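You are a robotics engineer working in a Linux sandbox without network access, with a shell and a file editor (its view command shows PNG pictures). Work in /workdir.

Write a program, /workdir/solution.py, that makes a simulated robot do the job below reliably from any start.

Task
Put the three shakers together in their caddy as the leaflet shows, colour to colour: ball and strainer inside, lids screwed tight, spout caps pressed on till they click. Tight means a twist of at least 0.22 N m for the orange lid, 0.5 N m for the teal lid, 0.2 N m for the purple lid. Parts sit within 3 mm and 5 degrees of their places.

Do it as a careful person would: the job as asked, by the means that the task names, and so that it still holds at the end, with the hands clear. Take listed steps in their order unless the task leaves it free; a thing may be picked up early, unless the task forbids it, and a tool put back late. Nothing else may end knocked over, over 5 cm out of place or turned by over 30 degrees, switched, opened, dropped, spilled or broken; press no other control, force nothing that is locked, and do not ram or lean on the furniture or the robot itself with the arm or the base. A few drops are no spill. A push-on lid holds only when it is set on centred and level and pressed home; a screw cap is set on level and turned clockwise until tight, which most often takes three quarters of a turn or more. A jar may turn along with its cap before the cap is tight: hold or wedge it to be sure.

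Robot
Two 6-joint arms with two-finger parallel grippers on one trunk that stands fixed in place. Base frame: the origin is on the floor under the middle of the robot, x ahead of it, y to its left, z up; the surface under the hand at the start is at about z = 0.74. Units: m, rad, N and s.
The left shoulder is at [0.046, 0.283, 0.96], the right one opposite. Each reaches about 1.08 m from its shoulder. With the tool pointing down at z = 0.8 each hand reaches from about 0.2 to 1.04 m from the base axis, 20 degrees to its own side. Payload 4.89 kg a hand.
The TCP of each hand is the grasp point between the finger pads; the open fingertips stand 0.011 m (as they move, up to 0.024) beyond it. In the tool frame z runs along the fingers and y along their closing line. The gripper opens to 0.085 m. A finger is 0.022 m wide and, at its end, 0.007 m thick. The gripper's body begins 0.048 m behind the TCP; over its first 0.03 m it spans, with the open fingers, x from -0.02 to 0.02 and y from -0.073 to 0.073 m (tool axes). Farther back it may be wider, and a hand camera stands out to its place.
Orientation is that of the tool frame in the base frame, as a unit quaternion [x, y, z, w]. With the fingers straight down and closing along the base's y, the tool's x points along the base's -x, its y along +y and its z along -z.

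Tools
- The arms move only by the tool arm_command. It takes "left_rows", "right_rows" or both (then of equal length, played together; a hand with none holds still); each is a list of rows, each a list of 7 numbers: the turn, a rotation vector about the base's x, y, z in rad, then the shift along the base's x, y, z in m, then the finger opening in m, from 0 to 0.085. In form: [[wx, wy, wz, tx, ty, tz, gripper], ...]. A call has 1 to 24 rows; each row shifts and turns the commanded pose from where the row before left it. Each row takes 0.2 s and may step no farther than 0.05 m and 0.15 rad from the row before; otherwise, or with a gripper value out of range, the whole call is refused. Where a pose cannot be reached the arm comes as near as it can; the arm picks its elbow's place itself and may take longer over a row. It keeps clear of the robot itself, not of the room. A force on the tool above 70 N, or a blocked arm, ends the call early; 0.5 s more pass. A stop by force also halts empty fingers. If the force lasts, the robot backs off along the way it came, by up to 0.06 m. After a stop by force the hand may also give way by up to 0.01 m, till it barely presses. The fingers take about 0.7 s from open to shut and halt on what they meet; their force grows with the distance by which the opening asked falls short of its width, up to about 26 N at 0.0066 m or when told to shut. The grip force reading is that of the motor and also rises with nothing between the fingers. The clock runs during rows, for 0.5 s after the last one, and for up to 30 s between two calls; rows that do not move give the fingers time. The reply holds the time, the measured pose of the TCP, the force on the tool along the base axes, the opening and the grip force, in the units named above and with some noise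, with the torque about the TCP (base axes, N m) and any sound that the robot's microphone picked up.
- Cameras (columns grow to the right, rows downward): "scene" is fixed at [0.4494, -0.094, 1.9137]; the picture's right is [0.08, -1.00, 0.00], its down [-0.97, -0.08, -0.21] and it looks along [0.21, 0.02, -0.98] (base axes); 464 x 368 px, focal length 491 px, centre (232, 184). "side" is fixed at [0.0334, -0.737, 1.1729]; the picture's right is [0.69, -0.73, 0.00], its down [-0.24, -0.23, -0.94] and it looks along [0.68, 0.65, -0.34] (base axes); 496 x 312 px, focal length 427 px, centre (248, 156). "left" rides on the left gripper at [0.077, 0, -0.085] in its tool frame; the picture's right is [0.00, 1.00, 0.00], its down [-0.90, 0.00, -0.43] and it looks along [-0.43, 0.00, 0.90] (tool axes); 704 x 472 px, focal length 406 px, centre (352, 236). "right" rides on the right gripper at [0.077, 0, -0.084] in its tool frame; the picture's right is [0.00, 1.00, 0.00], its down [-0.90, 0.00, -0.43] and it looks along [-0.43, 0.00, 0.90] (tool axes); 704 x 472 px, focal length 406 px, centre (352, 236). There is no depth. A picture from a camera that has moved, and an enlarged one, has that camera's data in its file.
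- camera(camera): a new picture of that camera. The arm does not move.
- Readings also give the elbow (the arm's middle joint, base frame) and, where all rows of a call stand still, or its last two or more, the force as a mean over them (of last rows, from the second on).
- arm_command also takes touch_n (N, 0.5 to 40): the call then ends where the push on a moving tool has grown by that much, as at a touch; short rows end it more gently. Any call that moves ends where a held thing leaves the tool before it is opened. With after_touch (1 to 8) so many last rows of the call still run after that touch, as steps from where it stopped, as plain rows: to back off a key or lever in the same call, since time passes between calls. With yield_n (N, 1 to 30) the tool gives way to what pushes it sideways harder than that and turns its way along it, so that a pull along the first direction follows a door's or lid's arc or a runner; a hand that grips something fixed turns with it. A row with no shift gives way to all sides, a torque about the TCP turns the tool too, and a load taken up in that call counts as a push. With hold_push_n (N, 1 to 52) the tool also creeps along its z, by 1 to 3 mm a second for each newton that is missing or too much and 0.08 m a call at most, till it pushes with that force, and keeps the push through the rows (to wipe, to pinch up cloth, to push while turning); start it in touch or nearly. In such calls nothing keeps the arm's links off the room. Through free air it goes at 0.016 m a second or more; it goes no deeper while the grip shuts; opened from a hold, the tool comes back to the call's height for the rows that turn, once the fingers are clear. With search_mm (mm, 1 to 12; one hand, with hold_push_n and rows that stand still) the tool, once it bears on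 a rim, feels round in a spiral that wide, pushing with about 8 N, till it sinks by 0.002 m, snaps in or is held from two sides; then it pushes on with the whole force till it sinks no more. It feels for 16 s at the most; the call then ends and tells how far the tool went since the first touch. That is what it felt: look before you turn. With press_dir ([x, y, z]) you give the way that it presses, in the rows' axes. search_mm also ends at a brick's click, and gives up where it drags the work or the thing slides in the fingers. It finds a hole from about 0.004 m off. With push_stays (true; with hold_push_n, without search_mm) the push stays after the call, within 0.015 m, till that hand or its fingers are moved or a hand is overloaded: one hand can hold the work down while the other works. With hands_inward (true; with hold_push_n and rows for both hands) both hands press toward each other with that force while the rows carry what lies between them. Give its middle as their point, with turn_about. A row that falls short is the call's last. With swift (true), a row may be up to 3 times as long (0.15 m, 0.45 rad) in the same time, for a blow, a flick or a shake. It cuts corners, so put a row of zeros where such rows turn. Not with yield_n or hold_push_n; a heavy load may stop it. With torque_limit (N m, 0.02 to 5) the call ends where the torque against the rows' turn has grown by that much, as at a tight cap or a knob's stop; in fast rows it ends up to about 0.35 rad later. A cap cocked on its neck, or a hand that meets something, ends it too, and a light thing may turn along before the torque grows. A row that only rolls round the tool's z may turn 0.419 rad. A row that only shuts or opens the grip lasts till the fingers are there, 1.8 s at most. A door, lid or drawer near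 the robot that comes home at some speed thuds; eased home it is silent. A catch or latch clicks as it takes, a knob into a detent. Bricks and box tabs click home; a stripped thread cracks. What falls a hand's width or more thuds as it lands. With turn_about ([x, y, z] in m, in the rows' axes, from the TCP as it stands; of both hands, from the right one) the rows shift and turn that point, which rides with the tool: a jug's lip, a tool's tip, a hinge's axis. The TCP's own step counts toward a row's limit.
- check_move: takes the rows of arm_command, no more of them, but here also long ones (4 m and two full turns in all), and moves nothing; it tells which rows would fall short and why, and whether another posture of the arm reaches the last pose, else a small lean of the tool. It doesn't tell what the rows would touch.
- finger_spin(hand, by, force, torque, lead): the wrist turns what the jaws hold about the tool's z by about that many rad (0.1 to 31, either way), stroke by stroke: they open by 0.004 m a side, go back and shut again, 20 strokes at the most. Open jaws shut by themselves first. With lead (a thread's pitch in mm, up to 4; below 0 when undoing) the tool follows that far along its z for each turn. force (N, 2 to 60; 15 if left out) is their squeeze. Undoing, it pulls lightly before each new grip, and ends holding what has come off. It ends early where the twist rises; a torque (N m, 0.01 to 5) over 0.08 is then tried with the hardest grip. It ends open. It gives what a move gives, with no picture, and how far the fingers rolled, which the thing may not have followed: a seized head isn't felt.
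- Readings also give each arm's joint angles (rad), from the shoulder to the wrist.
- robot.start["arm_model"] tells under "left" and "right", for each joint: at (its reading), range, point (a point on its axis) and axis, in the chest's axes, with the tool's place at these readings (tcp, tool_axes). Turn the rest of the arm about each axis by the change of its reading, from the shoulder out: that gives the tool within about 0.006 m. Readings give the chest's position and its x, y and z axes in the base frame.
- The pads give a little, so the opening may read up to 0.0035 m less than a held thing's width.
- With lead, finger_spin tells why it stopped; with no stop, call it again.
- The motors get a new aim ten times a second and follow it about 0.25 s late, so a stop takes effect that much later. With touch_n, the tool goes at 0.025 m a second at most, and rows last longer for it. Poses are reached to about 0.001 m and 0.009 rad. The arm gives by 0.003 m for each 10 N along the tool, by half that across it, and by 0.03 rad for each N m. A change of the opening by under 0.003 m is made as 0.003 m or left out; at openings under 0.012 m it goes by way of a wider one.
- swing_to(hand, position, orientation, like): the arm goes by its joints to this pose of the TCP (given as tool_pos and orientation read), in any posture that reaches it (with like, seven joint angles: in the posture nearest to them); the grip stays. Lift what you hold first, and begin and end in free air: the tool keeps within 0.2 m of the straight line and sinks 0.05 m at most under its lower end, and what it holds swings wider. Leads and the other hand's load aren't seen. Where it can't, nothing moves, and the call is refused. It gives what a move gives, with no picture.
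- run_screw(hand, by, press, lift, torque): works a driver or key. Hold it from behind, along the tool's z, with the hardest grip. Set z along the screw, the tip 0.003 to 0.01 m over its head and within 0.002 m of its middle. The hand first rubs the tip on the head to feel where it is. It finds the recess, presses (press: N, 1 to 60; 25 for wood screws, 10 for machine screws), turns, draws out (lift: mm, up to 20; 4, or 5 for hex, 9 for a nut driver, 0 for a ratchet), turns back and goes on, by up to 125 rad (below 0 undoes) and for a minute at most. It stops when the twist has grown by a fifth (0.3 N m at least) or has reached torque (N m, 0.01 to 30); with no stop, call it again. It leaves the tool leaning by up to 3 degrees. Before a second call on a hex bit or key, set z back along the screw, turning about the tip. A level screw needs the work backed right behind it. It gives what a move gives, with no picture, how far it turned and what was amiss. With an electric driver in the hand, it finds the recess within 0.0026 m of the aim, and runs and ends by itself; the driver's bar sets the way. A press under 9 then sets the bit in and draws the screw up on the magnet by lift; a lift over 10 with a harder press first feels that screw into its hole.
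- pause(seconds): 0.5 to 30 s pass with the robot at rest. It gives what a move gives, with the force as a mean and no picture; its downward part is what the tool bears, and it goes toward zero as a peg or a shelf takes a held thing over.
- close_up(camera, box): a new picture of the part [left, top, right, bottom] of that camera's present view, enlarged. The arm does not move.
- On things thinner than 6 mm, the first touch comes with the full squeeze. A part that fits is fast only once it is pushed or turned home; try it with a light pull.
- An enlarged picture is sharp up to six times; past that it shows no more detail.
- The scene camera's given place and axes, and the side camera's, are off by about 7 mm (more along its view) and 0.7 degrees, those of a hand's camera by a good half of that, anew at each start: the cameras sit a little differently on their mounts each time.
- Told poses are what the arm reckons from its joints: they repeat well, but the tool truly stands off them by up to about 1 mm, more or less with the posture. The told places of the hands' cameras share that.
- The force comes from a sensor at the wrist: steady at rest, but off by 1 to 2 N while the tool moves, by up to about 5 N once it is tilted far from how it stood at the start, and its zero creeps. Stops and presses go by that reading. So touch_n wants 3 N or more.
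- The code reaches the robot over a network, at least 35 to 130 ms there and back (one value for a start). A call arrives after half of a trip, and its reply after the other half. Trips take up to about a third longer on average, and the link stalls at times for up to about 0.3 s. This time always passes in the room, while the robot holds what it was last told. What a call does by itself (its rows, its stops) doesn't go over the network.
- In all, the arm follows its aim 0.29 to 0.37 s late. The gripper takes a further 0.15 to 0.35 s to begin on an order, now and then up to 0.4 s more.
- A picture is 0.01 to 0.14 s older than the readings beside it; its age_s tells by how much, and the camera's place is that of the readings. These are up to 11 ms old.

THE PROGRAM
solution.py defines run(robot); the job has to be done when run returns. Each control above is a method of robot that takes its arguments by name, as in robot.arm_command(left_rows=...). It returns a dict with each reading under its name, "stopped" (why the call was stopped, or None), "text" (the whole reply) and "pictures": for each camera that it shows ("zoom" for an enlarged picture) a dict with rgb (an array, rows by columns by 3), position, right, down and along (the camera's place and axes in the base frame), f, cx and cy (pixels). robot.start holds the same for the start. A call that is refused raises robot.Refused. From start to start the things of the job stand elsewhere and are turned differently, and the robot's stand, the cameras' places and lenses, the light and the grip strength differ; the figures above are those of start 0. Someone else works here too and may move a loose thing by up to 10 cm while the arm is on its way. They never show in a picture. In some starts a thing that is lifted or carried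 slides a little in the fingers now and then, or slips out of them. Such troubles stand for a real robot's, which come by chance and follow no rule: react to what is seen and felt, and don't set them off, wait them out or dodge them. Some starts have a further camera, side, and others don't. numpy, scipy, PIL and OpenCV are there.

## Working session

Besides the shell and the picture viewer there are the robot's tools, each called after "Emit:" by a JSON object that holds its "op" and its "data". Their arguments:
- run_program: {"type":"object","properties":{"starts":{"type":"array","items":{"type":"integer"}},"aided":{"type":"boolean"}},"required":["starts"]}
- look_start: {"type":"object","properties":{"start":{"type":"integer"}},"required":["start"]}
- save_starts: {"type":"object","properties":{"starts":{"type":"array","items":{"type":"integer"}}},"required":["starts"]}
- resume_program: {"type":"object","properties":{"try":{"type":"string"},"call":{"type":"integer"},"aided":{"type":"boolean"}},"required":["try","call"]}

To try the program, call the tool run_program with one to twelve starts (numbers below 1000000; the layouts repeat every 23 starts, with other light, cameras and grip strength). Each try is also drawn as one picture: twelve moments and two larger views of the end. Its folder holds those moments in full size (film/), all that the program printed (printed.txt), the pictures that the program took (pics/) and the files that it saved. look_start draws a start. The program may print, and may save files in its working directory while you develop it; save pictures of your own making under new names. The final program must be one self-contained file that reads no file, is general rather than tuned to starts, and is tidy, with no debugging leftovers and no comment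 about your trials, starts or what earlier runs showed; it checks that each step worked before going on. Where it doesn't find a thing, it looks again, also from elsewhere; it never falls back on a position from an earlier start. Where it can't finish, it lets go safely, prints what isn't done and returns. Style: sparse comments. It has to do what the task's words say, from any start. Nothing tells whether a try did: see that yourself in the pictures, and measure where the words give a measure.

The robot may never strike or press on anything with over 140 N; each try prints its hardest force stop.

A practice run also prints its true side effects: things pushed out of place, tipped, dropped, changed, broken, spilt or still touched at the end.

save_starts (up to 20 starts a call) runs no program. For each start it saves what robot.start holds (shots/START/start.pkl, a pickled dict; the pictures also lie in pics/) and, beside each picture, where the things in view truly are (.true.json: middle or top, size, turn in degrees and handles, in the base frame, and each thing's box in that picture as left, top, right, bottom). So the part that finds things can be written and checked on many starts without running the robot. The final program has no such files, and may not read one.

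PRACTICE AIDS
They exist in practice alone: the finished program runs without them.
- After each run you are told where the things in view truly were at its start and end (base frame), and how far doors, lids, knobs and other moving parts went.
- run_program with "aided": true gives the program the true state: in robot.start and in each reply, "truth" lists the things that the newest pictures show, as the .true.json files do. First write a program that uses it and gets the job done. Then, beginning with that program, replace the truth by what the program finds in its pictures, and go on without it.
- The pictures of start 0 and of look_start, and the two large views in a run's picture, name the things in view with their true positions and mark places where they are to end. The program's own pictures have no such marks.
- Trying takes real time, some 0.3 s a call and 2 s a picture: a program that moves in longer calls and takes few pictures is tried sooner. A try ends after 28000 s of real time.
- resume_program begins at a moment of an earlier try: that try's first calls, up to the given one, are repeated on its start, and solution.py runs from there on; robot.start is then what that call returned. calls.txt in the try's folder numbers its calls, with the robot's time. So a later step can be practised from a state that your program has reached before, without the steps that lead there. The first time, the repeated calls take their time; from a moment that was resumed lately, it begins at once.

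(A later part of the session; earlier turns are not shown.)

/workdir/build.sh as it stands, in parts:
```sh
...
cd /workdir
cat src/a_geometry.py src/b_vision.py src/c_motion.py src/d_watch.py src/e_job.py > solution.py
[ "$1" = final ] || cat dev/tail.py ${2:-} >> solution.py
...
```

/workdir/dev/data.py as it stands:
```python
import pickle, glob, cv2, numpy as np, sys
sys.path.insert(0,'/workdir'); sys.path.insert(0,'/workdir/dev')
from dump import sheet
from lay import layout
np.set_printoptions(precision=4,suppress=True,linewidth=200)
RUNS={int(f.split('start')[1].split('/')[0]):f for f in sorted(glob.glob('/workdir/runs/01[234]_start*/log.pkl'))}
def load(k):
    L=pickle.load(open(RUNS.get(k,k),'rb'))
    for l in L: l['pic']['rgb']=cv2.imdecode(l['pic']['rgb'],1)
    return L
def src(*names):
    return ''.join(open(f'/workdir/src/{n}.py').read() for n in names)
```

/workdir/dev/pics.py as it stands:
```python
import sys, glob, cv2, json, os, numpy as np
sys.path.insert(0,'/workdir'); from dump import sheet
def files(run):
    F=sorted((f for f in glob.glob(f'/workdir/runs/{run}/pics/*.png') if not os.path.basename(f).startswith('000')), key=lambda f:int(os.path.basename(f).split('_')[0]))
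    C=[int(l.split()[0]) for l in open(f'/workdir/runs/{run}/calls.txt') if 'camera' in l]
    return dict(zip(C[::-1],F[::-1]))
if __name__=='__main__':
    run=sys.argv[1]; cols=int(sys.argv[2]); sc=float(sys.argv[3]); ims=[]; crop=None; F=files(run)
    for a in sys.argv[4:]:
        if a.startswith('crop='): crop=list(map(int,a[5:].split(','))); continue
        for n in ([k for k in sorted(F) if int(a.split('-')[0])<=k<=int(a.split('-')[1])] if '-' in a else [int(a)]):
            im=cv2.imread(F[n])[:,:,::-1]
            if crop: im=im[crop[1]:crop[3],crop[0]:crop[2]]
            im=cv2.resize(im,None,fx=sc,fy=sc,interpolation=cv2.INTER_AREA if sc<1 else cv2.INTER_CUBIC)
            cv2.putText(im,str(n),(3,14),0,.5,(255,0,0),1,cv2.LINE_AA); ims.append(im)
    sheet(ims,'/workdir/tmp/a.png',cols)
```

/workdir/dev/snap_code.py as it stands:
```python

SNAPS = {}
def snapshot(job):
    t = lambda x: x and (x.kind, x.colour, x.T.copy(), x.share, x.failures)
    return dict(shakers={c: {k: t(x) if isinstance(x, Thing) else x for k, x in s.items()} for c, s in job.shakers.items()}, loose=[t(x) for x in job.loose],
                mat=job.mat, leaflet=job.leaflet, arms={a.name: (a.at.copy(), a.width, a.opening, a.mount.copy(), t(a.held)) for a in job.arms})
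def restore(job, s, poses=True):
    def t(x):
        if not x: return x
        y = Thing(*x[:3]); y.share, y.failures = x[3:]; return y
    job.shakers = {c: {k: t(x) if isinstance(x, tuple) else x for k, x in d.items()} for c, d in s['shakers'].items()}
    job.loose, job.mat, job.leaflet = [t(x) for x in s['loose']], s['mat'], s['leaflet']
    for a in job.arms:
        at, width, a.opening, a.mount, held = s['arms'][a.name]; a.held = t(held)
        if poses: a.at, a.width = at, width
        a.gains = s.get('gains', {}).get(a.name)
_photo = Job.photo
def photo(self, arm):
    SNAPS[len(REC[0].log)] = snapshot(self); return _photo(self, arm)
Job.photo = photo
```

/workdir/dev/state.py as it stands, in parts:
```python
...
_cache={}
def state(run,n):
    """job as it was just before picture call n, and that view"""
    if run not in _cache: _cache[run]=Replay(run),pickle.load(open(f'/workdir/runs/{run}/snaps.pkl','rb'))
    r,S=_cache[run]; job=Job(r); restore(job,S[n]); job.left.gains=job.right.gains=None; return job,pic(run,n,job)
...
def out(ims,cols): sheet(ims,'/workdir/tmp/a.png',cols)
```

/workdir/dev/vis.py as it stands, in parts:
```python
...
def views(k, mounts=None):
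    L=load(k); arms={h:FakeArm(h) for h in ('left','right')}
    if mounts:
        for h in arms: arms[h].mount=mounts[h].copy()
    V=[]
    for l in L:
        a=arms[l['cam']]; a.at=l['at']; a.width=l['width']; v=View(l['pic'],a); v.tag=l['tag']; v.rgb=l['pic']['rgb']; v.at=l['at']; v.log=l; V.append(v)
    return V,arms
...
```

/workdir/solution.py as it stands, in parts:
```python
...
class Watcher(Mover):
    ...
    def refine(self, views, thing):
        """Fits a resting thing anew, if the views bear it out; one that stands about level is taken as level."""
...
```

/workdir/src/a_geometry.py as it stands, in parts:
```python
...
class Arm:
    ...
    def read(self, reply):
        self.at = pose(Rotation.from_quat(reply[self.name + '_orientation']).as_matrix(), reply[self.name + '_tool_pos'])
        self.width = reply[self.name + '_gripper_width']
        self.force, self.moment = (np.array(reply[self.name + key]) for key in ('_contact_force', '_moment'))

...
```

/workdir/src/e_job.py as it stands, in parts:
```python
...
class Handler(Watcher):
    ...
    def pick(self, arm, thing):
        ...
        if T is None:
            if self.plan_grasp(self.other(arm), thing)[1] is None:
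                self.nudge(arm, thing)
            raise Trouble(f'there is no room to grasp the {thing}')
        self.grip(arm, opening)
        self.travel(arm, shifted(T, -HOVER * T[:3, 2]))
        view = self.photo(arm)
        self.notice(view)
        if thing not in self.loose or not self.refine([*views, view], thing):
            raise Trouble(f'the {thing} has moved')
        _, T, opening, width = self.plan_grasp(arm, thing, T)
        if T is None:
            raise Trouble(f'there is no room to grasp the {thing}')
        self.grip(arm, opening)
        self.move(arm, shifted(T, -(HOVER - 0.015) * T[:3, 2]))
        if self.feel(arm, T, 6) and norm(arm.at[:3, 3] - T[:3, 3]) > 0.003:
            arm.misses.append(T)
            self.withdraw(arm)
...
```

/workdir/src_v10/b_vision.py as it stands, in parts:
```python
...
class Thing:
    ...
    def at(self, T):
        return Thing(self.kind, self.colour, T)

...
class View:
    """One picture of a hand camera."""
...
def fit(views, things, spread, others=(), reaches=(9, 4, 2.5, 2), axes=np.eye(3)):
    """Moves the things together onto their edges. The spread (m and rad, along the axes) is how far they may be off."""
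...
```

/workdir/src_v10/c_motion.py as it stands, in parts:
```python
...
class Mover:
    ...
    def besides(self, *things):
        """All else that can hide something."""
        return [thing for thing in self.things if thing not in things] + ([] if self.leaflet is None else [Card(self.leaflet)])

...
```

Emit:
{"op": "run_program", "data": {"starts": [500043,500039,500041,500042,500033,500036,500022,500025,500028,500030]}}

```text
start 500043: the program ran to its end; ended at 1187 s after 600 calls; force stops 0; side effects: none; picture: runs/042_start500043/film.png
truly, at the start (base frame, m): shaker caddy middle [0.745, -0.02, 0.766], turned -90.0 degrees; orange shaker cup middle [0.482, 0.203, 0.795], turned 119.0 degrees; mixing ball middle [0.835, -0.497, 0.755], turned 114.0 degrees; white strainer middle [0.637, -0.037, 0.759], turned 31.0 degrees; teal shaker cup middle [0.786, 0.51, 0.795], turned -52.0 degrees; mixing ball middle [0.817, -0.291, 0.763], turned -113.0 degrees; white strainer middle [0.632, 0.363, 0.759], turned 97.0 degrees; purple shaker cup middle [0.795, 0.199, 0.803], turned 39.0 degrees; mixing ball middle [0.608, -0.406, 0.755], turned -179.0 degrees; white strainer middle [0.631, 0.16, 0.759], turned 94.0 degrees; orange lid middle [0.878, -0.419, 0.77], turned -23.0 degrees; orange spout cap middle [0.7, -0.436, 0.757], turned -141.0 degrees; teal lid middle [0.92, -0.329, 0.767], turned -15.0 degrees; teal spout cap middle [0.576, -0.279, 0.749], turned 180.0 degrees; purple lid middle [0.605, -0.188, 0.767], turned 39.0 degrees; purple spout cap middle [0.827, -0.029, 0.757], turned -156.0 degrees
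truly, at the end (base frame, m): shaker caddy middle [0.746, -0.02, 0.766], turned -90.0 degrees; orange shaker cup middle [0.748, 0.076, 0.809], turned -30.0 degrees; mixing ball middle [0.748, 0.083, 0.773], turned -47.0 degrees; white strainer middle [0.747, 0.077, 0.867], turned -80.0 degrees; teal shaker cup middle [0.748, -0.02, 0.809], turned 124.0 degrees; mixing ball middle [0.748, -0.014, 0.773], turned 83.0 degrees; white strainer middle [0.746, -0.114, 0.867], turned -26.0 degrees; purple shaker cup middle [0.747, -0.114, 0.809], turned -78.0 degrees; mixing ball middle [0.748, -0.12, 0.773], turned 115.0 degrees; white strainer middle [0.748, -0.02, 0.867], turned -31.0 degrees; orange lid middle [0.748, 0.076, 0.874], turned 12.0 degrees; orange spout cap middle [0.748, 0.076, 0.893], turned -140.0 degrees; teal lid middle [0.748, -0.02, 0.875], turned 21.0 degrees; teal spout cap middle [0.748, -0.02, 0.893], turned -131.0 degrees; purple lid middle [0.747, -0.114, 0.874], turned 139.0 degrees; purple spout cap middle [0.747, -0.114, 0.893], turned -155.0 degrees
gain [np.float32(1.0039526)]
the yellow ball does not sit in its place
the left arm stopped in row 5 (left hand): the held thing left the tool; the commanded pose is now the measured one
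orange shaker: done, lid tight at 0.76 N m
teal shaker: done, lid tight at 0.89 N m
purple shaker: done, lid tight at 0.59 N m
[sim 1187 s, calls 601, pictures 141, real 1673 s, cpu 178 s]

start 500039: the program ran to its end; ended at 1236 s after 608 calls; force stops 0; side effects: none; picture: runs/042_start500039/film.png
truly, at the start (base frame, m): shaker caddy middle [0.695, -0.12, 0.766], turned -90.0 degrees; orange shaker cup middle [0.582, 0.287, 0.803], turned 150.0 degrees; mixing ball middle [0.751, -0.299, 0.763], turned 145.0 degrees; white strainer middle [0.761, 0.372, 0.751], turned -103.0 degrees; teal shaker cup middle [0.751, 0.275, 0.803], turned 77.0 degrees; mixing ball middle [0.561, -0.252, 0.755], turned -72.0 degrees; white strainer middle [0.862, 0.184, 0.755], turned 14.0 degrees; purple shaker cup middle [0.784, -0.124, 0.803], turned 172.0 degrees; mixing ball middle [0.584, -0.374, 0.763], turned -113.0 degrees; white strainer middle [0.577, 0.113, 0.759], turned -153.0 degrees; orange lid middle [0.642, -0.564, 0.768], turned 81.0 degrees; orange spout cap middle [0.448, -0.249, 0.749], turned -140.0 degrees; teal lid middle [0.762, -0.386, 0.77], turned 6.0 degrees; teal spout cap middle [0.603, -0.14, 0.757], turned -175.0 degrees; purple lid middle [0.848, -0.56, 0.767], turned -162.0 degrees; purple spout cap middle [0.609, -0.202, 0.757], turned 45.0 degrees
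truly, at the end (base frame, m): shaker caddy middle [0.696, -0.122, 0.766], turned -90.0 degrees; orange shaker cup middle [0.696, -0.028, 0.809], turned 22.0 degrees; mixing ball middle [0.697, -0.219, 0.773], turned 9.0 degrees; white strainer middle [0.696, -0.123, 0.867], turned 94.0 degrees; teal shaker cup middle [0.697, -0.122, 0.809], turned -137.0 degrees; mixing ball middle [0.696, -0.129, 0.773], turned 127.0 degrees; white strainer middle [0.695, -0.218, 0.867], turned 41.0 degrees; purple shaker cup middle [0.696, -0.218, 0.809], turned -24.0 degrees; mixing ball middle [0.7, -0.032, 0.773], turned 149.0 degrees; white strainer middle [0.696, -0.029, 0.867], turned 90.0 degrees; orange lid middle [0.696, -0.028, 0.874], turned 94.0 degrees; orange spout cap middle [0.696, -0.028, 0.893], turned -81.0 degrees; teal lid middle [0.697, -0.122, 0.875], turned 27.0 degrees; teal spout cap middle [0.697, -0.122, 0.893], turned -145.0 degrees; purple lid middle [0.696, -0.218, 0.874], turned -121.0 degrees; purple spout cap middle [0.696, -0.218, 0.893], turned 23.0 degrees
gain [np.float32(1.5301205)]
the purple cup has moved
the purple cup has moved
the purple cup has moved
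the purple cup has moved
orange shaker: done, lid tight at 0.65 N m
teal shaker: done, lid tight at 0.90 N m
purple shaker: done, lid tight at 0.60 N m
[sim 1236 s, calls 609, pictures 130, real 1703 s, cpu 201 s]

start 500041: the program ran to its end; ended at 1385 s after 690 calls; force stops 0; side effects: none; picture: runs/042_start500041/film.png
truly, at the start (base frame, m): shaker caddy middle [0.645, -0.12, 0.766], turned -90.0 degrees; orange shaker cup middle [0.561, -0.054, 0.803], turned -95.0 degrees; mixing ball middle [0.496, -0.162, 0.755], turned -147.0 degrees; white strainer middle [0.469, 0.004, 0.751], turned 38.0 degrees; teal shaker cup middle [0.887, 0.118, 0.765], turned 83.0 degrees; mixing ball middle [0.557, -0.185, 0.763], turned -178.0 degrees; white strainer middle [0.954, 0.255, 0.752], turned 180.0 degrees; purple shaker cup middle [0.537, 0.156, 0.803], turned -44.0 degrees; mixing ball middle [0.757, -0.602, 0.755], turned 107.0 degrees; white strainer middle [0.712, 0.252, 0.759], turned 26.0 degrees; orange lid middle [0.503, -0.416, 0.767], turned 35.0 degrees; orange spout cap middle [0.59, -0.582, 0.749], turned -82.0 degrees; teal lid middle [0.769, -0.523, 0.77], turned -57.0 degrees; teal spout cap middle [0.37, -0.511, 0.749], turned -79.0 degrees; purple lid middle [0.743, -0.366, 0.77], turned -134.0 degrees; purple spout cap middle [0.483, -0.223, 0.749], turned 46.0 degrees
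truly, at the end (base frame, m): shaker caddy middle [0.645, -0.121, 0.766], turned -90.0 degrees; orange shaker cup middle [0.646, -0.026, 0.809], turned 164.0 degrees; mixing ball middle [0.646, -0.216, 0.773], turned 115.0 degrees; white strainer middle [0.646, -0.217, 0.867], turned -61.0 degrees; teal shaker cup middle [0.646, -0.121, 0.809], turned 81.0 degrees; mixing ball middle [0.648, -0.125, 0.773], turned 9.0 degrees; white strainer middle [0.646, -0.026, 0.867], turned 64.0 degrees; purple shaker cup middle [0.646, -0.217, 0.809], turned -161.0 degrees; mixing ball middle [0.649, -0.023, 0.773], turned 3.0 degrees; white strainer middle [0.646, -0.121, 0.867], turned -104.0 degrees; orange lid middle [0.646, -0.026, 0.874], turned 125.0 degrees; orange spout cap middle [0.646, -0.026, 0.893], turned -33.0 degrees; teal lid middle [0.646, -0.121, 0.875], turned -53.0 degrees; teal spout cap middle [0.646, -0.121, 0.893], turned 3.0 degrees; purple lid middle [0.646, -0.217, 0.874], turned -105.0 degrees; purple spout cap middle [0.646, -0.217, 0.893], turned 120.0 degrees
gain [np.float32(1.5301205)]
there is no room to grasp the teal cup
the teal cup is not where it was
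the orange cap is not seen well in the hand
orange shaker: done, lid tight at 0.86 N m
teal shaker: done, lid tight at 0.89 N m
purple shaker: done, lid tight at 0.79 N m
[sim 1385 s, calls 691, pictures 148, real 1846 s, cpu 224 s]

start 500042: the program ran to its end; ended at 1025 s after 547 calls; force stops 0; side effects: none; picture: runs/042_start500042/film.png
truly, at the start (base frame, m): shaker caddy middle [0.595, -0.12, 0.766], turned -90.0 degrees; orange shaker cup middle [0.814, 0.2, 0.795], turned -115.0 degrees; mixing ball middle [0.46, -0.441, 0.755], turned 116.0 degrees; white strainer middle [0.516, 0.074, 0.759], turned -177.0 degrees; teal shaker cup middle [0.691, 0.307, 0.803], turned -36.0 degrees; mixing ball middle [0.456, -0.34, 0.755], turned 28.0 degrees; white strainer middle [0.461, 0.174, 0.756], turned -12.0 degrees; purple shaker cup middle [0.506, 0.36, 0.795], turned -74.0 degrees; mixing ball middle [0.601, -0.568, 0.755], turned 103.0 degrees; white strainer middle [0.631, 0.413, 0.751], turned -96.0 degrees; orange lid middle [0.709, -0.578, 0.767], turned 97.0 degrees; orange spout cap middle [0.649, -0.347, 0.757], turned 161.0 degrees; teal lid middle [0.803, -0.42, 0.762], turned -102.0 degrees; teal spout cap middle [0.508, -0.529, 0.757], turned 35.0 degrees; purple lid middle [0.505, -0.182, 0.77], turned -81.0 degrees; purple spout cap middle [0.394, -0.215, 0.749], turned -53.0 degrees
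truly, at the end (base frame, m): shaker caddy middle [0.596, -0.121, 0.766], turned -90.0 degrees; orange shaker cup middle [0.597, -0.027, 0.809], turned 79.0 degrees; mixing ball middle [0.592, -0.125, 0.773], turned -8.0 degrees; white strainer middle [0.596, -0.12, 0.867], turned 70.0 degrees; teal shaker cup middle [0.596, -0.12, 0.809], turned 159.0 degrees; mixing ball middle [0.593, -0.223, 0.773], turned -102.0 degrees; white strainer middle [0.597, -0.027, 0.867], turned -131.0 degrees; purple shaker cup middle [0.596, -0.218, 0.809], turned 151.0 degrees; mixing ball middle [0.596, -0.033, 0.773], turned 32.0 degrees; white strainer middle [0.596, -0.217, 0.867], turned 116.0 degrees; orange lid middle [0.597, -0.027, 0.874], turned 142.0 degrees; orange spout cap middle [0.597, -0.027, 0.893], turned -173.0 degrees; teal lid middle [0.596, -0.12, 0.875], turned -59.0 degrees; teal spout cap middle [0.596, -0.12, 0.893], turned 45.0 degrees; purple lid middle [0.596, -0.218, 0.874], turned -72.0 degrees; purple spout cap middle [0.596, -0.218, 0.893], turned 6.0 degrees
gain [np.float32(1.5393939)]
the teal lid has moved
orange shaker: done, lid tight at 0.68 N m
teal shaker: done, lid tight at 0.91 N m
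purple shaker: done, lid tight at 0.63 N m
[sim 1025 s, calls 548, pictures 118, real 1532 s, cpu 141 s]

start 500033: the program ran to its end; ended at 1006 s after 547 calls; force stops 0; side effects: none; picture: runs/042_start500033/film.png
truly, at the start (base frame, m): shaker caddy middle [0.595, -0.17, 0.766], turned -90.0 degrees; orange shaker cup middle [0.487, 0.255, 0.803], turned -23.0 degrees; mixing ball middle [0.684, -0.657, 0.755], turned -106.0 degrees; white strainer middle [0.582, 0.222, 0.759], turned -42.0 degrees; teal shaker cup middle [0.692, 0.307, 0.795], turned 163.0 degrees; mixing ball middle [0.687, -0.362, 0.763], turned -10.0 degrees; white strainer middle [0.483, -0.055, 0.759], turned -133.0 degrees; purple shaker cup middle [0.843, 0.172, 0.795], turned 119.0 degrees; mixing ball middle [0.55, -0.586, 0.763], turned 30.0 degrees; white strainer middle [0.655, 0.089, 0.759], turned -60.0 degrees; orange lid middle [0.472, -0.593, 0.767], turned -12.0 degrees; orange spout cap middle [0.672, -0.402, 0.757], turned 69.0 degrees; teal lid middle [0.877, -0.428, 0.762], turned -137.0 degrees; teal spout cap middle [0.496, -0.34, 0.757], turned 54.0 degrees; purple lid middle [0.502, -0.221, 0.77], turned 98.0 degrees; purple spout cap middle [0.79, -0.47, 0.749], turned -35.0 degrees
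truly, at the end (base frame, m): shaker caddy middle [0.595, -0.17, 0.766], turned -90.0 degrees; orange shaker cup middle [0.597, -0.075, 0.809], turned -148.0 degrees; mixing ball middle [0.599, -0.078, 0.773], turned 125.0 degrees; white strainer middle [0.596, -0.265, 0.867], turned -151.0 degrees; teal shaker cup middle [0.595, -0.17, 0.809], turned -15.0 degrees; mixing ball middle [0.595, -0.265, 0.773], turned -88.0 degrees; white strainer middle [0.597, -0.076, 0.867], turned 127.0 degrees; purple shaker cup middle [0.596, -0.265, 0.809], turned 18.0 degrees; mixing ball middle [0.595, -0.163, 0.773], turned -105.0 degrees; white strainer middle [0.595, -0.169, 0.867], turned 172.0 degrees; orange lid middle [0.597, -0.075, 0.874], turned 47.0 degrees; orange spout cap middle [0.597, -0.075, 0.893], turned 68.0 degrees; teal lid middle [0.595, -0.17, 0.875], turned -110.0 degrees; teal spout cap middle [0.595, -0.17, 0.893], turned 116.0 degrees; purple lid middle [0.596, -0.265, 0.874], turned 129.0 degrees; purple spout cap middle [0.596, -0.265, 0.893], turned -31.0 degrees
gain [np.float32(1.8273381)]
orange shaker: done, lid tight at 0.86 N m
teal shaker: done, lid tight at 0.90 N m
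purple shaker: done, lid tight at 0.60 N m
[sim 1006 s, calls 548, pictures 117, real 1550 s, cpu 153 s]

start 500036: the program ran to its end; ended at 1154 s after 600 calls; force stops 0; side effects: none; picture: runs/042_start500036/film.png
truly, at the start (base frame, m): shaker caddy middle [0.645, -0.12, 0.766], turned -90.0 degrees; orange shaker cup middle [0.664, 0.399, 0.795], turned -31.0 degrees; mixing ball middle [0.622, -0.513, 0.763], turned -94.0 degrees; white strainer middle [0.538, -0.167, 0.759], turned 110.0 degrees; teal shaker cup middle [0.873, 0.174, 0.795], turned -52.0 degrees; mixing ball middle [0.678, -0.592, 0.755], turned 80.0 degrees; white strainer middle [0.567, 0.24, 0.759], turned -6.0 degrees; purple shaker cup middle [0.64, 0.08, 0.803], turned 92.0 degrees; mixing ball middle [0.753, -0.532, 0.763], turned -139.0 degrees; white strainer middle [0.512, 0.113, 0.756], turned 89.0 degrees; orange lid middle [0.807, -0.441, 0.768], turned -97.0 degrees; orange spout cap middle [0.732, -0.405, 0.757], turned 11.0 degrees; teal lid middle [0.716, -0.464, 0.77], turned 179.0 degrees; teal spout cap middle [0.531, -0.506, 0.757], turned 76.0 degrees; purple lid middle [0.505, -0.365, 0.767], turned 53.0 degrees; purple spout cap middle [0.559, -0.094, 0.757], turned 145.0 degrees
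truly, at the end (base frame, m): shaker caddy middle [0.645, -0.121, 0.766], turned -90.0 degrees; orange shaker cup middle [0.646, -0.025, 0.809], turned -173.0 degrees; mixing ball middle [0.645, -0.222, 0.773], turned 81.0 degrees; white strainer middle [0.645, -0.122, 0.867], turned 7.0 degrees; teal shaker cup middle [0.646, -0.121, 0.809], turned 135.0 degrees; mixing ball middle [0.648, -0.03, 0.773], turned -53.0 degrees; white strainer middle [0.645, -0.216, 0.867], turned -136.0 degrees; purple shaker cup middle [0.644, -0.216, 0.809], turned -32.0 degrees; mixing ball middle [0.65, -0.126, 0.773], turned 74.0 degrees; white strainer middle [0.646, -0.024, 0.867], turned -28.0 degrees; orange lid middle [0.646, -0.025, 0.874], turned -103.0 degrees; orange spout cap middle [0.646, -0.025, 0.893], turned -99.0 degrees; teal lid middle [0.646, -0.121, 0.875], turned 150.0 degrees; teal spout cap middle [0.646, -0.121, 0.893], turned 85.0 degrees; purple lid middle [0.644, -0.216, 0.874], turned 146.0 degrees; purple spout cap middle [0.644, -0.216, 0.893], turned -145.0 degrees
gain [np.float32(1.7638888)]
the orange cap is not seen well in the hand
orange shaker: done, lid tight at 0.80 N m
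teal shaker: done, lid tight at 0.93 N m
purple shaker: done, lid tight at 0.72 N m
[sim 1154 s, calls 601, pictures 131, real 1715 s, cpu 177 s]

start 500022: the program ran to its end; ended at 987 s after 552 calls; force stops 0; side effects: none; picture: runs/042_start500022/film.png
truly, at the start (base frame, m): shaker caddy middle [0.584, -0.152, 0.766], turned -91.0 degrees; orange shaker cup middle [0.584, 0.24, 0.803], turned 74.0 degrees; mixing ball middle [0.518, -0.389, 0.763], turned -104.0 degrees; white strainer middle [0.525, 0.047, 0.759], turned -55.0 degrees; teal shaker cup middle [0.672, 0.253, 0.803], turned 156.0 degrees; mixing ball middle [0.709, -0.412, 0.763], turned -115.0 degrees; white strainer middle [0.42, -0.027, 0.751], turned -173.0 degrees; purple shaker cup middle [0.658, 0.088, 0.803], turned -53.0 degrees; mixing ball middle [0.63, -0.415, 0.763], turned 120.0 degrees; white strainer middle [0.512, 0.154, 0.759], turned 110.0 degrees; orange lid middle [0.657, -0.49, 0.77], turned -154.0 degrees; orange spout cap middle [0.664, -0.235, 0.757], turned 87.0 degrees; teal lid middle [0.766, -0.52, 0.762], turned -144.0 degrees; teal spout cap middle [0.676, -0.337, 0.757], turned -128.0 degrees; purple lid middle [0.493, -0.661, 0.762], turned -176.0 degrees; purple spout cap middle [0.538, -0.327, 0.757], turned -169.0 degrees
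truly, at the end (base frame, m): shaker caddy middle [0.584, -0.153, 0.766], turned -91.0 degrees; orange shaker cup middle [0.587, -0.058, 0.809], turned -55.0 degrees; mixing ball middle [0.585, -0.242, 0.773], turned -178.0 degrees; white strainer middle [0.583, -0.152, 0.867], turned 178.0 degrees; teal shaker cup middle [0.584, -0.152, 0.809], turned -18.0 degrees; mixing ball middle [0.586, -0.057, 0.773], turned 101.0 degrees; white strainer middle [0.588, -0.058, 0.867], turned 89.0 degrees; purple shaker cup middle [0.583, -0.248, 0.809], turned 161.0 degrees; mixing ball middle [0.586, -0.148, 0.773], turned 18.0 degrees; white strainer middle [0.583, -0.247, 0.867], turned -7.0 degrees; orange lid middle [0.587, -0.058, 0.874], turned -120.0 degrees; orange spout cap middle [0.587, -0.058, 0.893], turned 26.0 degrees; teal lid middle [0.584, -0.152, 0.875], turned -144.0 degrees; teal spout cap middle [0.584, -0.152, 0.893], turned 158.0 degrees; purple lid middle [0.583, -0.248, 0.874], turned -142.0 degrees; purple spout cap middle [0.583, -0.248, 0.893], turned 174.0 degrees
gain [np.float32(2.015873)]
orange shaker: done, lid tight at 0.64 N m
teal shaker: done, lid tight at 0.88 N m
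purple shaker: done, lid tight at 0.92 N m
[sim 987 s, calls 553, pictures 115, real 1471 s, cpu 145 s]

start 500025: the program ran to its end; ended at 1063 s after 557 calls; force stops 0; side effects: none; picture: runs/042_start500025/film.png
truly, at the start (base frame, m): shaker caddy middle [0.695, 0.03, 0.766], turned -90.0 degrees; orange shaker cup middle [0.496, 0.122, 0.766], turned 89.0 degrees; mixing ball middle [0.55, -0.139, 0.755], turned 172.0 degrees; white strainer middle [0.486, 0.208, 0.751], turned 21.0 degrees; teal shaker cup middle [0.789, 0.445, 0.803], turned -90.0 degrees; mixing ball middle [0.728, -0.119, 0.763], turned -17.0 degrees; white strainer middle [0.648, 0.25, 0.759], turned -23.0 degrees; purple shaker cup middle [0.712, 0.444, 0.803], turned 13.0 degrees; mixing ball middle [0.839, -0.331, 0.763], turned -99.0 degrees; white strainer middle [0.752, 0.359, 0.759], turned -74.0 degrees; orange lid middle [0.673, -0.415, 0.768], turned 75.0 degrees; orange spout cap middle [0.838, -0.437, 0.749], turned 153.0 degrees; teal lid middle [0.788, -0.175, 0.77], turned -90.0 degrees; teal spout cap middle [0.565, -0.309, 0.753], turned -163.0 degrees; purple lid middle [0.764, -0.322, 0.77], turned -178.0 degrees; purple spout cap middle [0.564, -0.354, 0.753], turned -61.0 degrees
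truly, at the end (base frame, m): shaker caddy middle [0.697, 0.03, 0.766], turned -90.0 degrees; orange shaker cup middle [0.698, 0.126, 0.809], turned -114.0 degrees; mixing ball middle [0.697, -0.067, 0.773], turned 40.0 degrees; teal shaker cup middle [0.698, 0.03, 0.809], turned 87.0 degrees; mixing ball middle [0.698, 0.036, 0.773], turned -79.0 degrees; white strainer middle [0.698, 0.03, 0.867], turned -153.0 degrees; purple shaker cup middle [0.697, -0.065, 0.809], turned -133.0 degrees; mixing ball middle [0.701, 0.123, 0.773], turned 115.0 degrees; white strainer middle [0.698, 0.125, 0.867], turned 152.0 degrees; orange lid middle [0.698, 0.126, 0.874], turned 112.0 degrees; orange spout cap middle [0.698, 0.126, 0.893], turned 158.0 degrees; teal lid middle [0.698, 0.03, 0.875], turned -36.0 degrees; teal spout cap middle [0.698, 0.03, 0.893], turned -140.0 degrees; purple lid middle [0.697, -0.065, 0.874], turned -146.0 degrees; purple spout cap middle [0.697, -0.065, 0.893], turned 72.0 degrees
gain [np.float32(2.0)]
orange shaker: done, lid tight at 0.66 N m
teal shaker: done, lid tight at 0.88 N m
purple shaker: done, lid tight at 0.63 N m
[sim 1063 s, calls 558, pictures 120, real 1604 s, cpu 161 s]

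start 500028: the program ran to its end; ended at 1069 s after 578 calls; force stops 0; side effects: none; picture: runs/042_start500028/film.png
truly, at the start (base frame, m): shaker caddy middle [0.638, -0.121, 0.766], turned -89.0 degrees; orange shaker cup middle [0.546, -0.115, 0.803], turned 148.0 degrees; mixing ball middle [0.578, -0.43, 0.763], turned 39.0 degrees; white strainer middle [0.502, 0.211, 0.756], turned -98.0 degrees; teal shaker cup middle [0.823, 0.242, 0.795], turned 159.0 degrees; mixing ball middle [0.79, -0.404, 0.763], turned 23.0 degrees; white strainer middle [0.441, -0.004, 0.751], turned -1.0 degrees; purple shaker cup middle [0.668, 0.104, 0.803], turned 27.0 degrees; mixing ball middle [0.537, -0.274, 0.763], turned -70.0 degrees; white strainer middle [0.708, 0.289, 0.759], turned -170.0 degrees; orange lid middle [0.506, -0.435, 0.768], turned -92.0 degrees; orange spout cap middle [0.894, -0.529, 0.749], turned -172.0 degrees; teal lid middle [0.738, -0.309, 0.77], turned 116.0 degrees; teal spout cap middle [0.724, -0.417, 0.757], turned 17.0 degrees; purple lid middle [0.58, -0.627, 0.762], turned 73.0 degrees; purple spout cap middle [0.722, -0.147, 0.757], turned -142.0 degrees
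truly, at the end (base frame, m): shaker caddy middle [0.639, -0.121, 0.766], turned -90.0 degrees; orange shaker cup middle [0.638, -0.025, 0.809], turned 43.0 degrees; mixing ball middle [0.643, -0.12, 0.773], turned -22.0 degrees; white strainer middle [0.637, -0.121, 0.867], turned 128.0 degrees; teal shaker cup middle [0.638, -0.12, 0.809], turned -15.0 degrees; mixing ball middle [0.642, -0.024, 0.773], turned -99.0 degrees; white strainer middle [0.639, -0.216, 0.867], turned -98.0 degrees; purple shaker cup middle [0.639, -0.215, 0.809], turned -90.0 degrees; mixing ball middle [0.644, -0.214, 0.773], turned -161.0 degrees; white strainer middle [0.638, -0.026, 0.867], turned 54.0 degrees; orange lid middle [0.638, -0.025, 0.874], turned 8.0 degrees; orange spout cap middle [0.638, -0.025, 0.893], turned -167.0 degrees; teal lid middle [0.638, -0.12, 0.875], turned 108.0 degrees; teal spout cap middle [0.638, -0.12, 0.893], turned 6.0 degrees; purple lid middle [0.639, -0.215, 0.874], turned 128.0 degrees; purple spout cap middle [0.639, -0.215, 0.893], turned 10.0 degrees
gain [np.float32(2.0)]
the left arm stopped in row 17 (left hand): the held thing left the tool; the commanded pose is now the measured one
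the fingers missed the white strainer
orange shaker: done, lid tight at 0.68 N m
teal shaker: done, lid tight at 0.91 N m
purple shaker: done, lid tight at 0.58 N m
[sim 1069 s, calls 579, pictures 125, real 1630 s, cpu 160 s]

start 500030: the program ran to its end; ended at 1036 s after 569 calls; force stops 0; side effects: none; picture: runs/042_start500030/film.png
truly, at the start (base frame, m): shaker caddy middle [0.595, -0.17, 0.766], turned -90.0 degrees; orange shaker cup middle [0.391, -0.028, 0.766], turned 89.0 degrees; mixing ball middle [0.611, -0.489, 0.767], turned -179.0 degrees; white strainer middle [0.677, 0.137, 0.759], turned 42.0 degrees; teal shaker cup middle [0.595, 0.022, 0.803], turned 132.0 degrees; mixing ball middle [0.48, -0.201, 0.763], turned 105.0 degrees; white strainer middle [0.676, 0.266, 0.758], turned 79.0 degrees; purple shaker cup middle [0.688, -0.018, 0.803], turned 88.0 degrees; mixing ball middle [0.755, -0.613, 0.755], turned 64.0 degrees; white strainer middle [0.492, 0.133, 0.759], turned 102.0 degrees; orange lid middle [0.46, -0.374, 0.768], turned 6.0 degrees; orange spout cap middle [0.466, -0.598, 0.753], turned 75.0 degrees; teal lid middle [0.456, -0.461, 0.767], turned -80.0 degrees; teal spout cap middle [0.666, -0.257, 0.757], turned 21.0 degrees; purple lid middle [0.644, -0.624, 0.767], turned 141.0 degrees; purple spout cap middle [0.51, -0.648, 0.749], turned -176.0 degrees
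truly, at the end (base frame, m): shaker caddy middle [0.595, -0.171, 0.766], turned -90.0 degrees; orange shaker cup middle [0.595, -0.076, 0.809], turned 10.0 degrees; mixing ball middle [0.598, -0.165, 0.773], turned 58.0 degrees; white strainer middle [0.594, -0.17, 0.867], turned -62.0 degrees; teal shaker cup middle [0.594, -0.17, 0.809], turned 14.0 degrees; mixing ball middle [0.594, -0.264, 0.773], turned 15.0 degrees; white strainer middle [0.595, -0.076, 0.867], turned -57.0 degrees; purple shaker cup middle [0.596, -0.266, 0.809], turned -16.0 degrees; mixing ball middle [0.591, -0.081, 0.773], turned -61.0 degrees; white strainer middle [0.596, -0.266, 0.867], turned 6.0 degrees; orange lid middle [0.595, -0.076, 0.874], turned 102.0 degrees; orange spout cap middle [0.595, -0.076, 0.893], turned 58.0 degrees; teal lid middle [0.594, -0.17, 0.875], turned 60.0 degrees; teal spout cap middle [0.594, -0.17, 0.893], turned 151.0 degrees; purple lid middle [0.596, -0.266, 0.874], turned 161.0 degrees; purple spout cap middle [0.596, -0.266, 0.893], turned -147.0 degrees
gain [np.float32(2.015873)]
orange shaker: done, lid tight at 0.73 N m
teal shaker: done, lid tight at 0.89 N m
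purple shaker: done, lid tight at 0.74 N m
[sim 1036 s, calls 570, pictures 122, real 1563 s, cpu 155 s]
```

```bash
cd /workdir; grep -n -B12 -A3 '!!! the purple cup' runs/042_start500039/trace.txt | cut -c1-190 | head -90; echo ------; grep -B22 -A40 '!!! the yellow ball' runs/042_start500043/trace.txt | cut -c1-190; echo -----; grep -A4 'confirm.*purple strainer' runs/042_start500025/trace.txt | cut -c1-190
```

```text
55-  61  123.7   lower left teal
56-  63  129.7        STOP stopped in row 14 (left hand): the force on the tool changed by as much as was asked; the commanded pose now l
57-  63  129.7     -> True
58-  65  132.6   confirm left teal cup
59-  68  136.7     id 1 <teal cup [ 0.6946 -0.1216  0.8092] tilt 0.2 sh 0.67> lead 31
60-  68  136.7     -> True
61-  68  136.7   -> True
62-  68  136.7 add cup [purple]
63-  68  136.7   pick right <purple cup [ 0.7867 -0.1238  0.8044] tilt 2.6 sh 0.69>
64-  68  136.7     study left <purple cup [ 0.7867 -0.1238  0.8044] tilt 2.6 sh 0.69>
65-  72  143.2       id 2 <purple cup [ 0.7836 -0.1253  0.803 ] tilt 0.6 sh 0.64> lead 55
66-  72  143.2       = <purple cup [ 0.7836 -0.1253  0.803 ] tilt 0.6 sh 0.64>
67:  76  157.6     !!! the purple cup has moved
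68-  76  157.6 add cup [purple]
69-  76  157.6   pick right <purple cup [ 0.7834 -0.1254  0.8028] tilt 0.0 sh 0.64>
70-  76  157.6     study left <purple cup [ 0.7834 -0.1254  0.8028] tilt 0.0 sh 0.64>
71-  81  174.1       id 2 <purple cup [ 0.7834 -0.125   0.803 ] tilt 0.6 sh 0.64> lead 56
72-  81  174.1       = <purple cup [ 0.7834 -0.125   0.803 ] tilt 0.6 sh 0.64>
73:  84  187.4     !!! the purple cup has moved
74-  84  187.4 add cup [purple]
75-  84  187.4   pick right <purple cup [ 0.7832 -0.1252  0.8029] tilt 0.0 sh 0.64>
76-  84  187.4     study left <purple cup [ 0.7832 -0.1252  0.8029] tilt 0.0 sh 0.64>
77-  89  203.8       id 2 <purple cup [ 0.7836 -0.125   0.8028] tilt 0.6 sh 0.66> lead 59
78-  89  203.8       = <purple cup [ 0.7836 -0.125   0.8028] tilt 0.6 sh 0.66>
79:  92  217.6     !!! the purple cup has moved
80-  92  217.6 add cup [purple]
81-  92  217.6   pick right <purple cup [ 0.7834 -0.1252  0.8027] tilt 0.0 sh 0.66>
82-  92  217.6     study left <purple cup [ 0.7834 -0.1252  0.8027] tilt 0.0 sh 0.66>
83-  97  234.5       id 2 <purple cup [ 0.7833 -0.1252  0.803 ] tilt 0.5 sh 0.64> lead 55
84-  97  234.5       = <purple cup [ 0.7833 -0.1252  0.803 ] tilt 0.5 sh 0.64>
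85: 100  248.2     !!! the purple cup has moved
86- 100  248.2 add cup [purple]
87- 100  248.2   pick right <purple cup [ 0.7832 -0.1253  0.8028] tilt 0.0 sh 0.64>
88- 100  248.2     study left <purple cup [ 0.7832 -0.1253  0.8028] tilt 0.0 sh 0.64>
------
 104  216.6        STOP stopped in row 14 (left hand): the force on the tool changed by as much as was asked; the commanded pose now l
 104  216.6     -> True
 106  219.8   confirm left orange cup
 109  223.7     id 1 <orange cup [0.7448 0.0754 0.8095] tilt 0.1 sh 0.73> lead 39
 109  223.7     -> True
 109  223.7   -> True
 109  223.7 add ball [orange, teal, purple]
 109  223.7   pick left <yellow ball [ 0.6084 -0.4065  0.756 ] tilt 0.0 sh 0.78>
 109  223.7     study left <yellow ball [ 0.6084 -0.4065  0.756 ] tilt 0.0 sh 0.78>
 113  233.4       id 2 <yellow ball [ 0.6052 -0.4051  0.7565] tilt 0.0 sh 0.81> lead 29
 113  233.4       = <yellow ball [ 0.6052 -0.4051  0.7565] tilt 0.0 sh 0.81>
 119  244.4     forget <yellow ball [ 0.6057 -0.4054  0.7558] tilt 0.0 sh 0.81>
 120  246.2   aim left purple
 122  251.3     examine left view
 122  251.3       -> <yellow ball [ 0.7739 -0.0952  0.9064] tilt 0.3 sh 0.66>
 122  251.3     track view purple <yellow ball [ 0.7739 -0.0952  0.9064] tilt 0.3 sh 0.66>
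 122  251.3       -> True
 122  251.3     -> True
 122  251.3   lower left purple
 124  255.2     -> True
 126  258.0   confirm left purple ball
 129  261.7     -> False
 129  261.7   !!! the yellow ball does not sit in its place
 129  261.7 add ball [orange, teal, purple]
 129  261.7   confirm right orange ball
 132  273.0     -> False
 132  273.0   confirm right teal ball
 134  275.1     -> False
 134  275.1   confirm right purple ball
 136  277.0     -> True
 136  277.0   -> True
 136  277.0 add ball [orange, teal]
 136  277.0   pick right <yellow ball [ 0.8367 -0.499   0.753 ] tilt 0.0 sh 0.73>
 136  277.0     study right <yellow ball [ 0.8367 -0.499   0.753 ] tilt 0.0 sh 0.73>
 140  289.1       id 2 <yellow ball [ 0.8351 -0.4976  0.7553] tilt 0.0 sh 0.76> lead 23
 140  289.1       = <yellow ball [ 0.8351 -0.4976  0.7553] tilt 0.0 sh 0.76>
 146  302.0     forget <yellow ball [ 0.8351 -0.4976  0.7553] tilt 0.0 sh 0.76>
 147  303.8   aim right orange
 149  310.1     examine right view
 149  310.1       -> <yellow ball [0.78   0.0763 0.9101] tilt 0.3 sh 0.80>
 149  310.1     track view orange <yellow ball [0.78   0.0763 0.9101] tilt 0.3 sh 0.80>
 149  310.1       -> True
 149  310.1     -> True
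 149  310.1   lower right orange
 151  313.7     -> True
 152  315.1      HEARD : thud
 153  316.7   confirm right orange ball
 156  320.1     -> True
 156  320.1   -> True
 156  320.1 add ball [teal]
 156  320.1   pick right <yellow ball [ 0.82   -0.2914  0.7567] tilt 0.0 sh 0.81>
 156  320.1     study right <yellow ball [ 0.82   -0.2914  0.7567] tilt 0.0 sh 0.81>
 160  330.1       id 2 <yellow ball [ 0.8173 -0.2915  0.7631] tilt 0.0 sh 0.81> lead 26
 160  330.1       = <yellow ball [ 0.8173 -0.2915  0.7631] tilt 0.0 sh 0.81>
 166  342.4     forget <yellow ball [ 0.8173 -0.2915  0.7631] tilt 0.0 sh 0.81>
 167  344.2   aim right teal
 169  348.0     examine right view
 169  348.0       -> <yellow ball [ 0.7795 -0.0199  0.9084] tilt 0.4 sh 0.81>
 169  348.0     track view teal <yellow ball [ 0.7795 -0.0199  0.9084] tilt 0.4 sh 0.81>
 169  348.0       -> True
 169  348.0     -> True
 169  348.0   lower right teal
 171  351.6     -> True
-----
 191  393.9   confirm left purple strainer
 194  397.3     id 1 <white strainer [ 0.6949 -0.0662  0.8676] tilt 2.5 sh 0.62> lead 26
 194  397.3     -> True
 194  397.3   -> True
 194  397.3 add strainer [orange, teal]
```

```bash
cd /workdir; export OMP_NUM_THREADS=1; sed -n 88,125p runs/042_start500039/trace.txt | cut -c1-170; python dev/pics.py 042_start500043 2 0.7 129 136; cp tmp/a.png tmp/b.png; cat > tmp/r39.py <<'E'
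import sys; sys.path.insert(0,'/workdir/dev')
exec(open('/workdir/dev/state.py').read())
run='042_start500039'
job,_=state(run,76)
r,S=_cache[run]
def v(n):
    c=r.log[n][1]['camera']; arm=getattr(job,c); arm.at,arm.width=S[n]['arms'][c][:2]
    rgb=cv2.imread(r.F[n])[:,:,::-1].astype(np.float32)
    if c=='right': rgb=np.minimum(rgb*1.53,255); arm.dazzled=True; arm.gains=np.ones(3,np.float32)
    return View(dict(r.log[n][2]['pictures'][c],rgb=rgb),arm)
N=[n for n in sorted(S) if 68<n<=76]; print(N)
V=[v(n) for n in N]
t=[t for t in job.loose if t.kind=='cup'][0]
for vs in (V[:2],V,V[2:]):
    x=t.at(t.T); print(fit(vs,[x],(0.004, 0.004, 0.003, 0.15, 0.15, 0.15),job.besides(t)),x.p)
out([cv2.resize(x.image.astype(np.uint8),None,fx=.6,fy=.6) for x in V],3)
E
python tmp/r39.py
```

```text
 100  248.2     study left <purple cup [ 0.7832 -0.1253  0.8028] tilt 0.0 sh 0.64>
 105  264.7       id 2 <purple cup [ 0.7835 -0.1252  0.803 ] tilt 0.4 sh 0.66> lead 59
 105  264.7       = <purple cup [ 0.7835 -0.1252  0.803 ] tilt 0.4 sh 0.66>
 111  285.6     forget <purple cup [ 0.7837 -0.1247  0.8029] tilt 0.0 sh 0.66>
 112  287.3   aim right purple
 114  290.9     examine right view
 114  290.9       -> <purple cup [ 0.7253 -0.2337  0.8695] tilt 0.3 sh 0.74>
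 114  290.9     track view purple <purple cup [ 0.7253 -0.2337  0.8695] tilt 0.3 sh 0.74>
 114  290.9       -> True
 114  290.9     -> True
 114  290.9   lower right purple
 116  296.8        STOP stopped in row 14 (right hand): the force on the tool changed by as much as was asked; the commanded pose now 
 116  296.8     -> True
 118  299.8   confirm right purple cup
 121  310.2     id 1 <purple cup [ 0.6935 -0.2162  0.8087] tilt 0.3 sh 0.65> lead 27
 121  310.2     -> True
 121  310.2   -> True
 121  310.2 add ball [orange, teal, purple]
 121  310.2   pick left <yellow ball [ 0.563  -0.2519  0.755 ] tilt 0.0 sh 0.73>
 121  310.2     study left <yellow ball [ 0.563  -0.2519  0.755 ] tilt 0.0 sh 0.73>
 125  320.8       id 2 <yellow ball [ 0.5602 -0.2531  0.755 ] tilt 0.0 sh 0.75> lead 22
 125  320.8       = <yellow ball [ 0.5602 -0.2531  0.755 ] tilt 0.0 sh 0.75>
 131  332.2     forget <yellow ball [ 0.5599 -0.2531  0.7551] tilt 0.0 sh 0.75>
 132  333.9   aim left teal
 134  337.3     examine left view
 134  337.3       -> <yellow ball [ 0.7294 -0.122   0.9078] tilt 0.2 sh 0.83>
 134  337.3     track view teal <yellow ball [ 0.7294 -0.122   0.9078] tilt 0.2 sh 0.83>
 134  337.3       -> True
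 134  337.3     -> True
 134  337.3   lower left teal
 136  340.8     -> True
 137  342.1      HEARD : thud
 138  343.6   confirm left teal ball
 141  346.9     -> True
 141  346.9   -> True
 141  346.9 add ball [orange, purple]
 141  346.9   pick left <yellow ball [ 0.589  -0.3733  0.7573] tilt 0.0 sh 0.77>
 141  346.9     study left <yellow ball [ 0.589  -0.3733  0.7573] tilt 0.0 sh 0.77>
[70, 72, 76]
0.6391858105573334 [ 0.7836 -0.1253  0.803 ]
0.43947196138355893 [ 0.7847 -0.1243  0.8029]
0.6567858613629992 [ 0.7847 -0.1237  0.8032]
```

View /workdir/tmp/b.png

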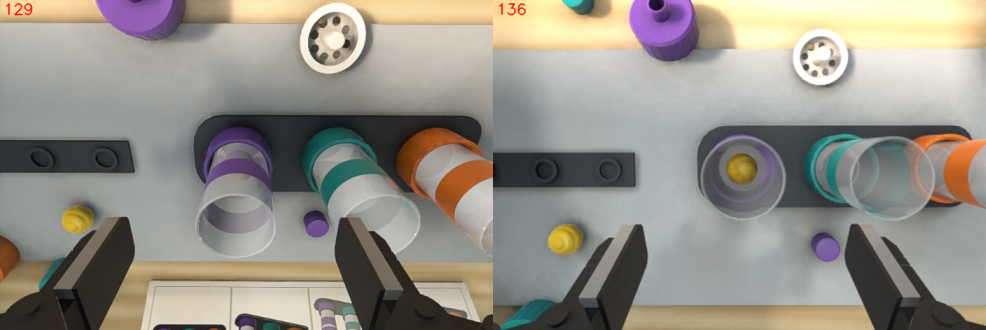

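View /workdir/tmp/a.png

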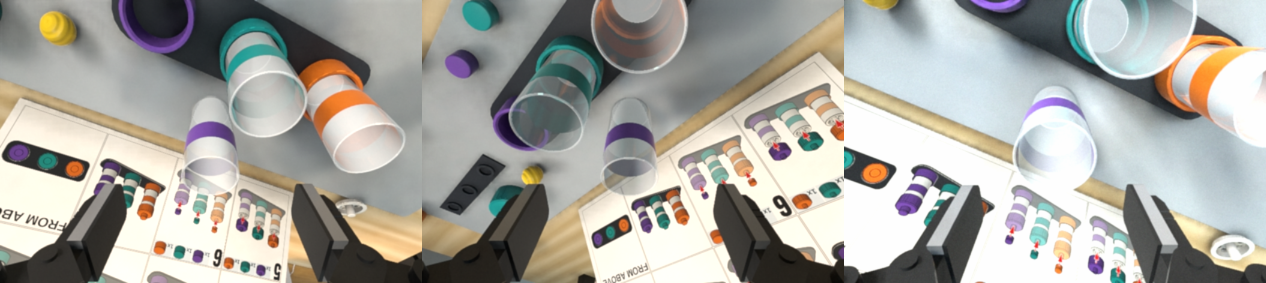

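```bash
cd /workdir; python - <<'E'
f='src/e_job.py'; s=open(f).read()
a="""        if thing not in self.loose or not self.refine([*views, view], thing):
"""
b="""        if thing not in self.loose or not (self.refine([*views, view], thing) or views[0].arm is not arm and self.refine(views, thing)):
"""
assert s.count(a)==1; open(f,'w').write(s.replace(a,b))
E
cp -r src src_v11; ./build.sh final; cp solution.py final_v3.py; tail -6 solution.py; awk '{ if (length>m) m=length } END {print m}' solution.py
```

```text
1603 solution.py

def run(robot):
    job = Job(robot)
    if job.attempt(job.survey) or job.attempt(job.survey):
        job.work()
    job.finish()
150
```

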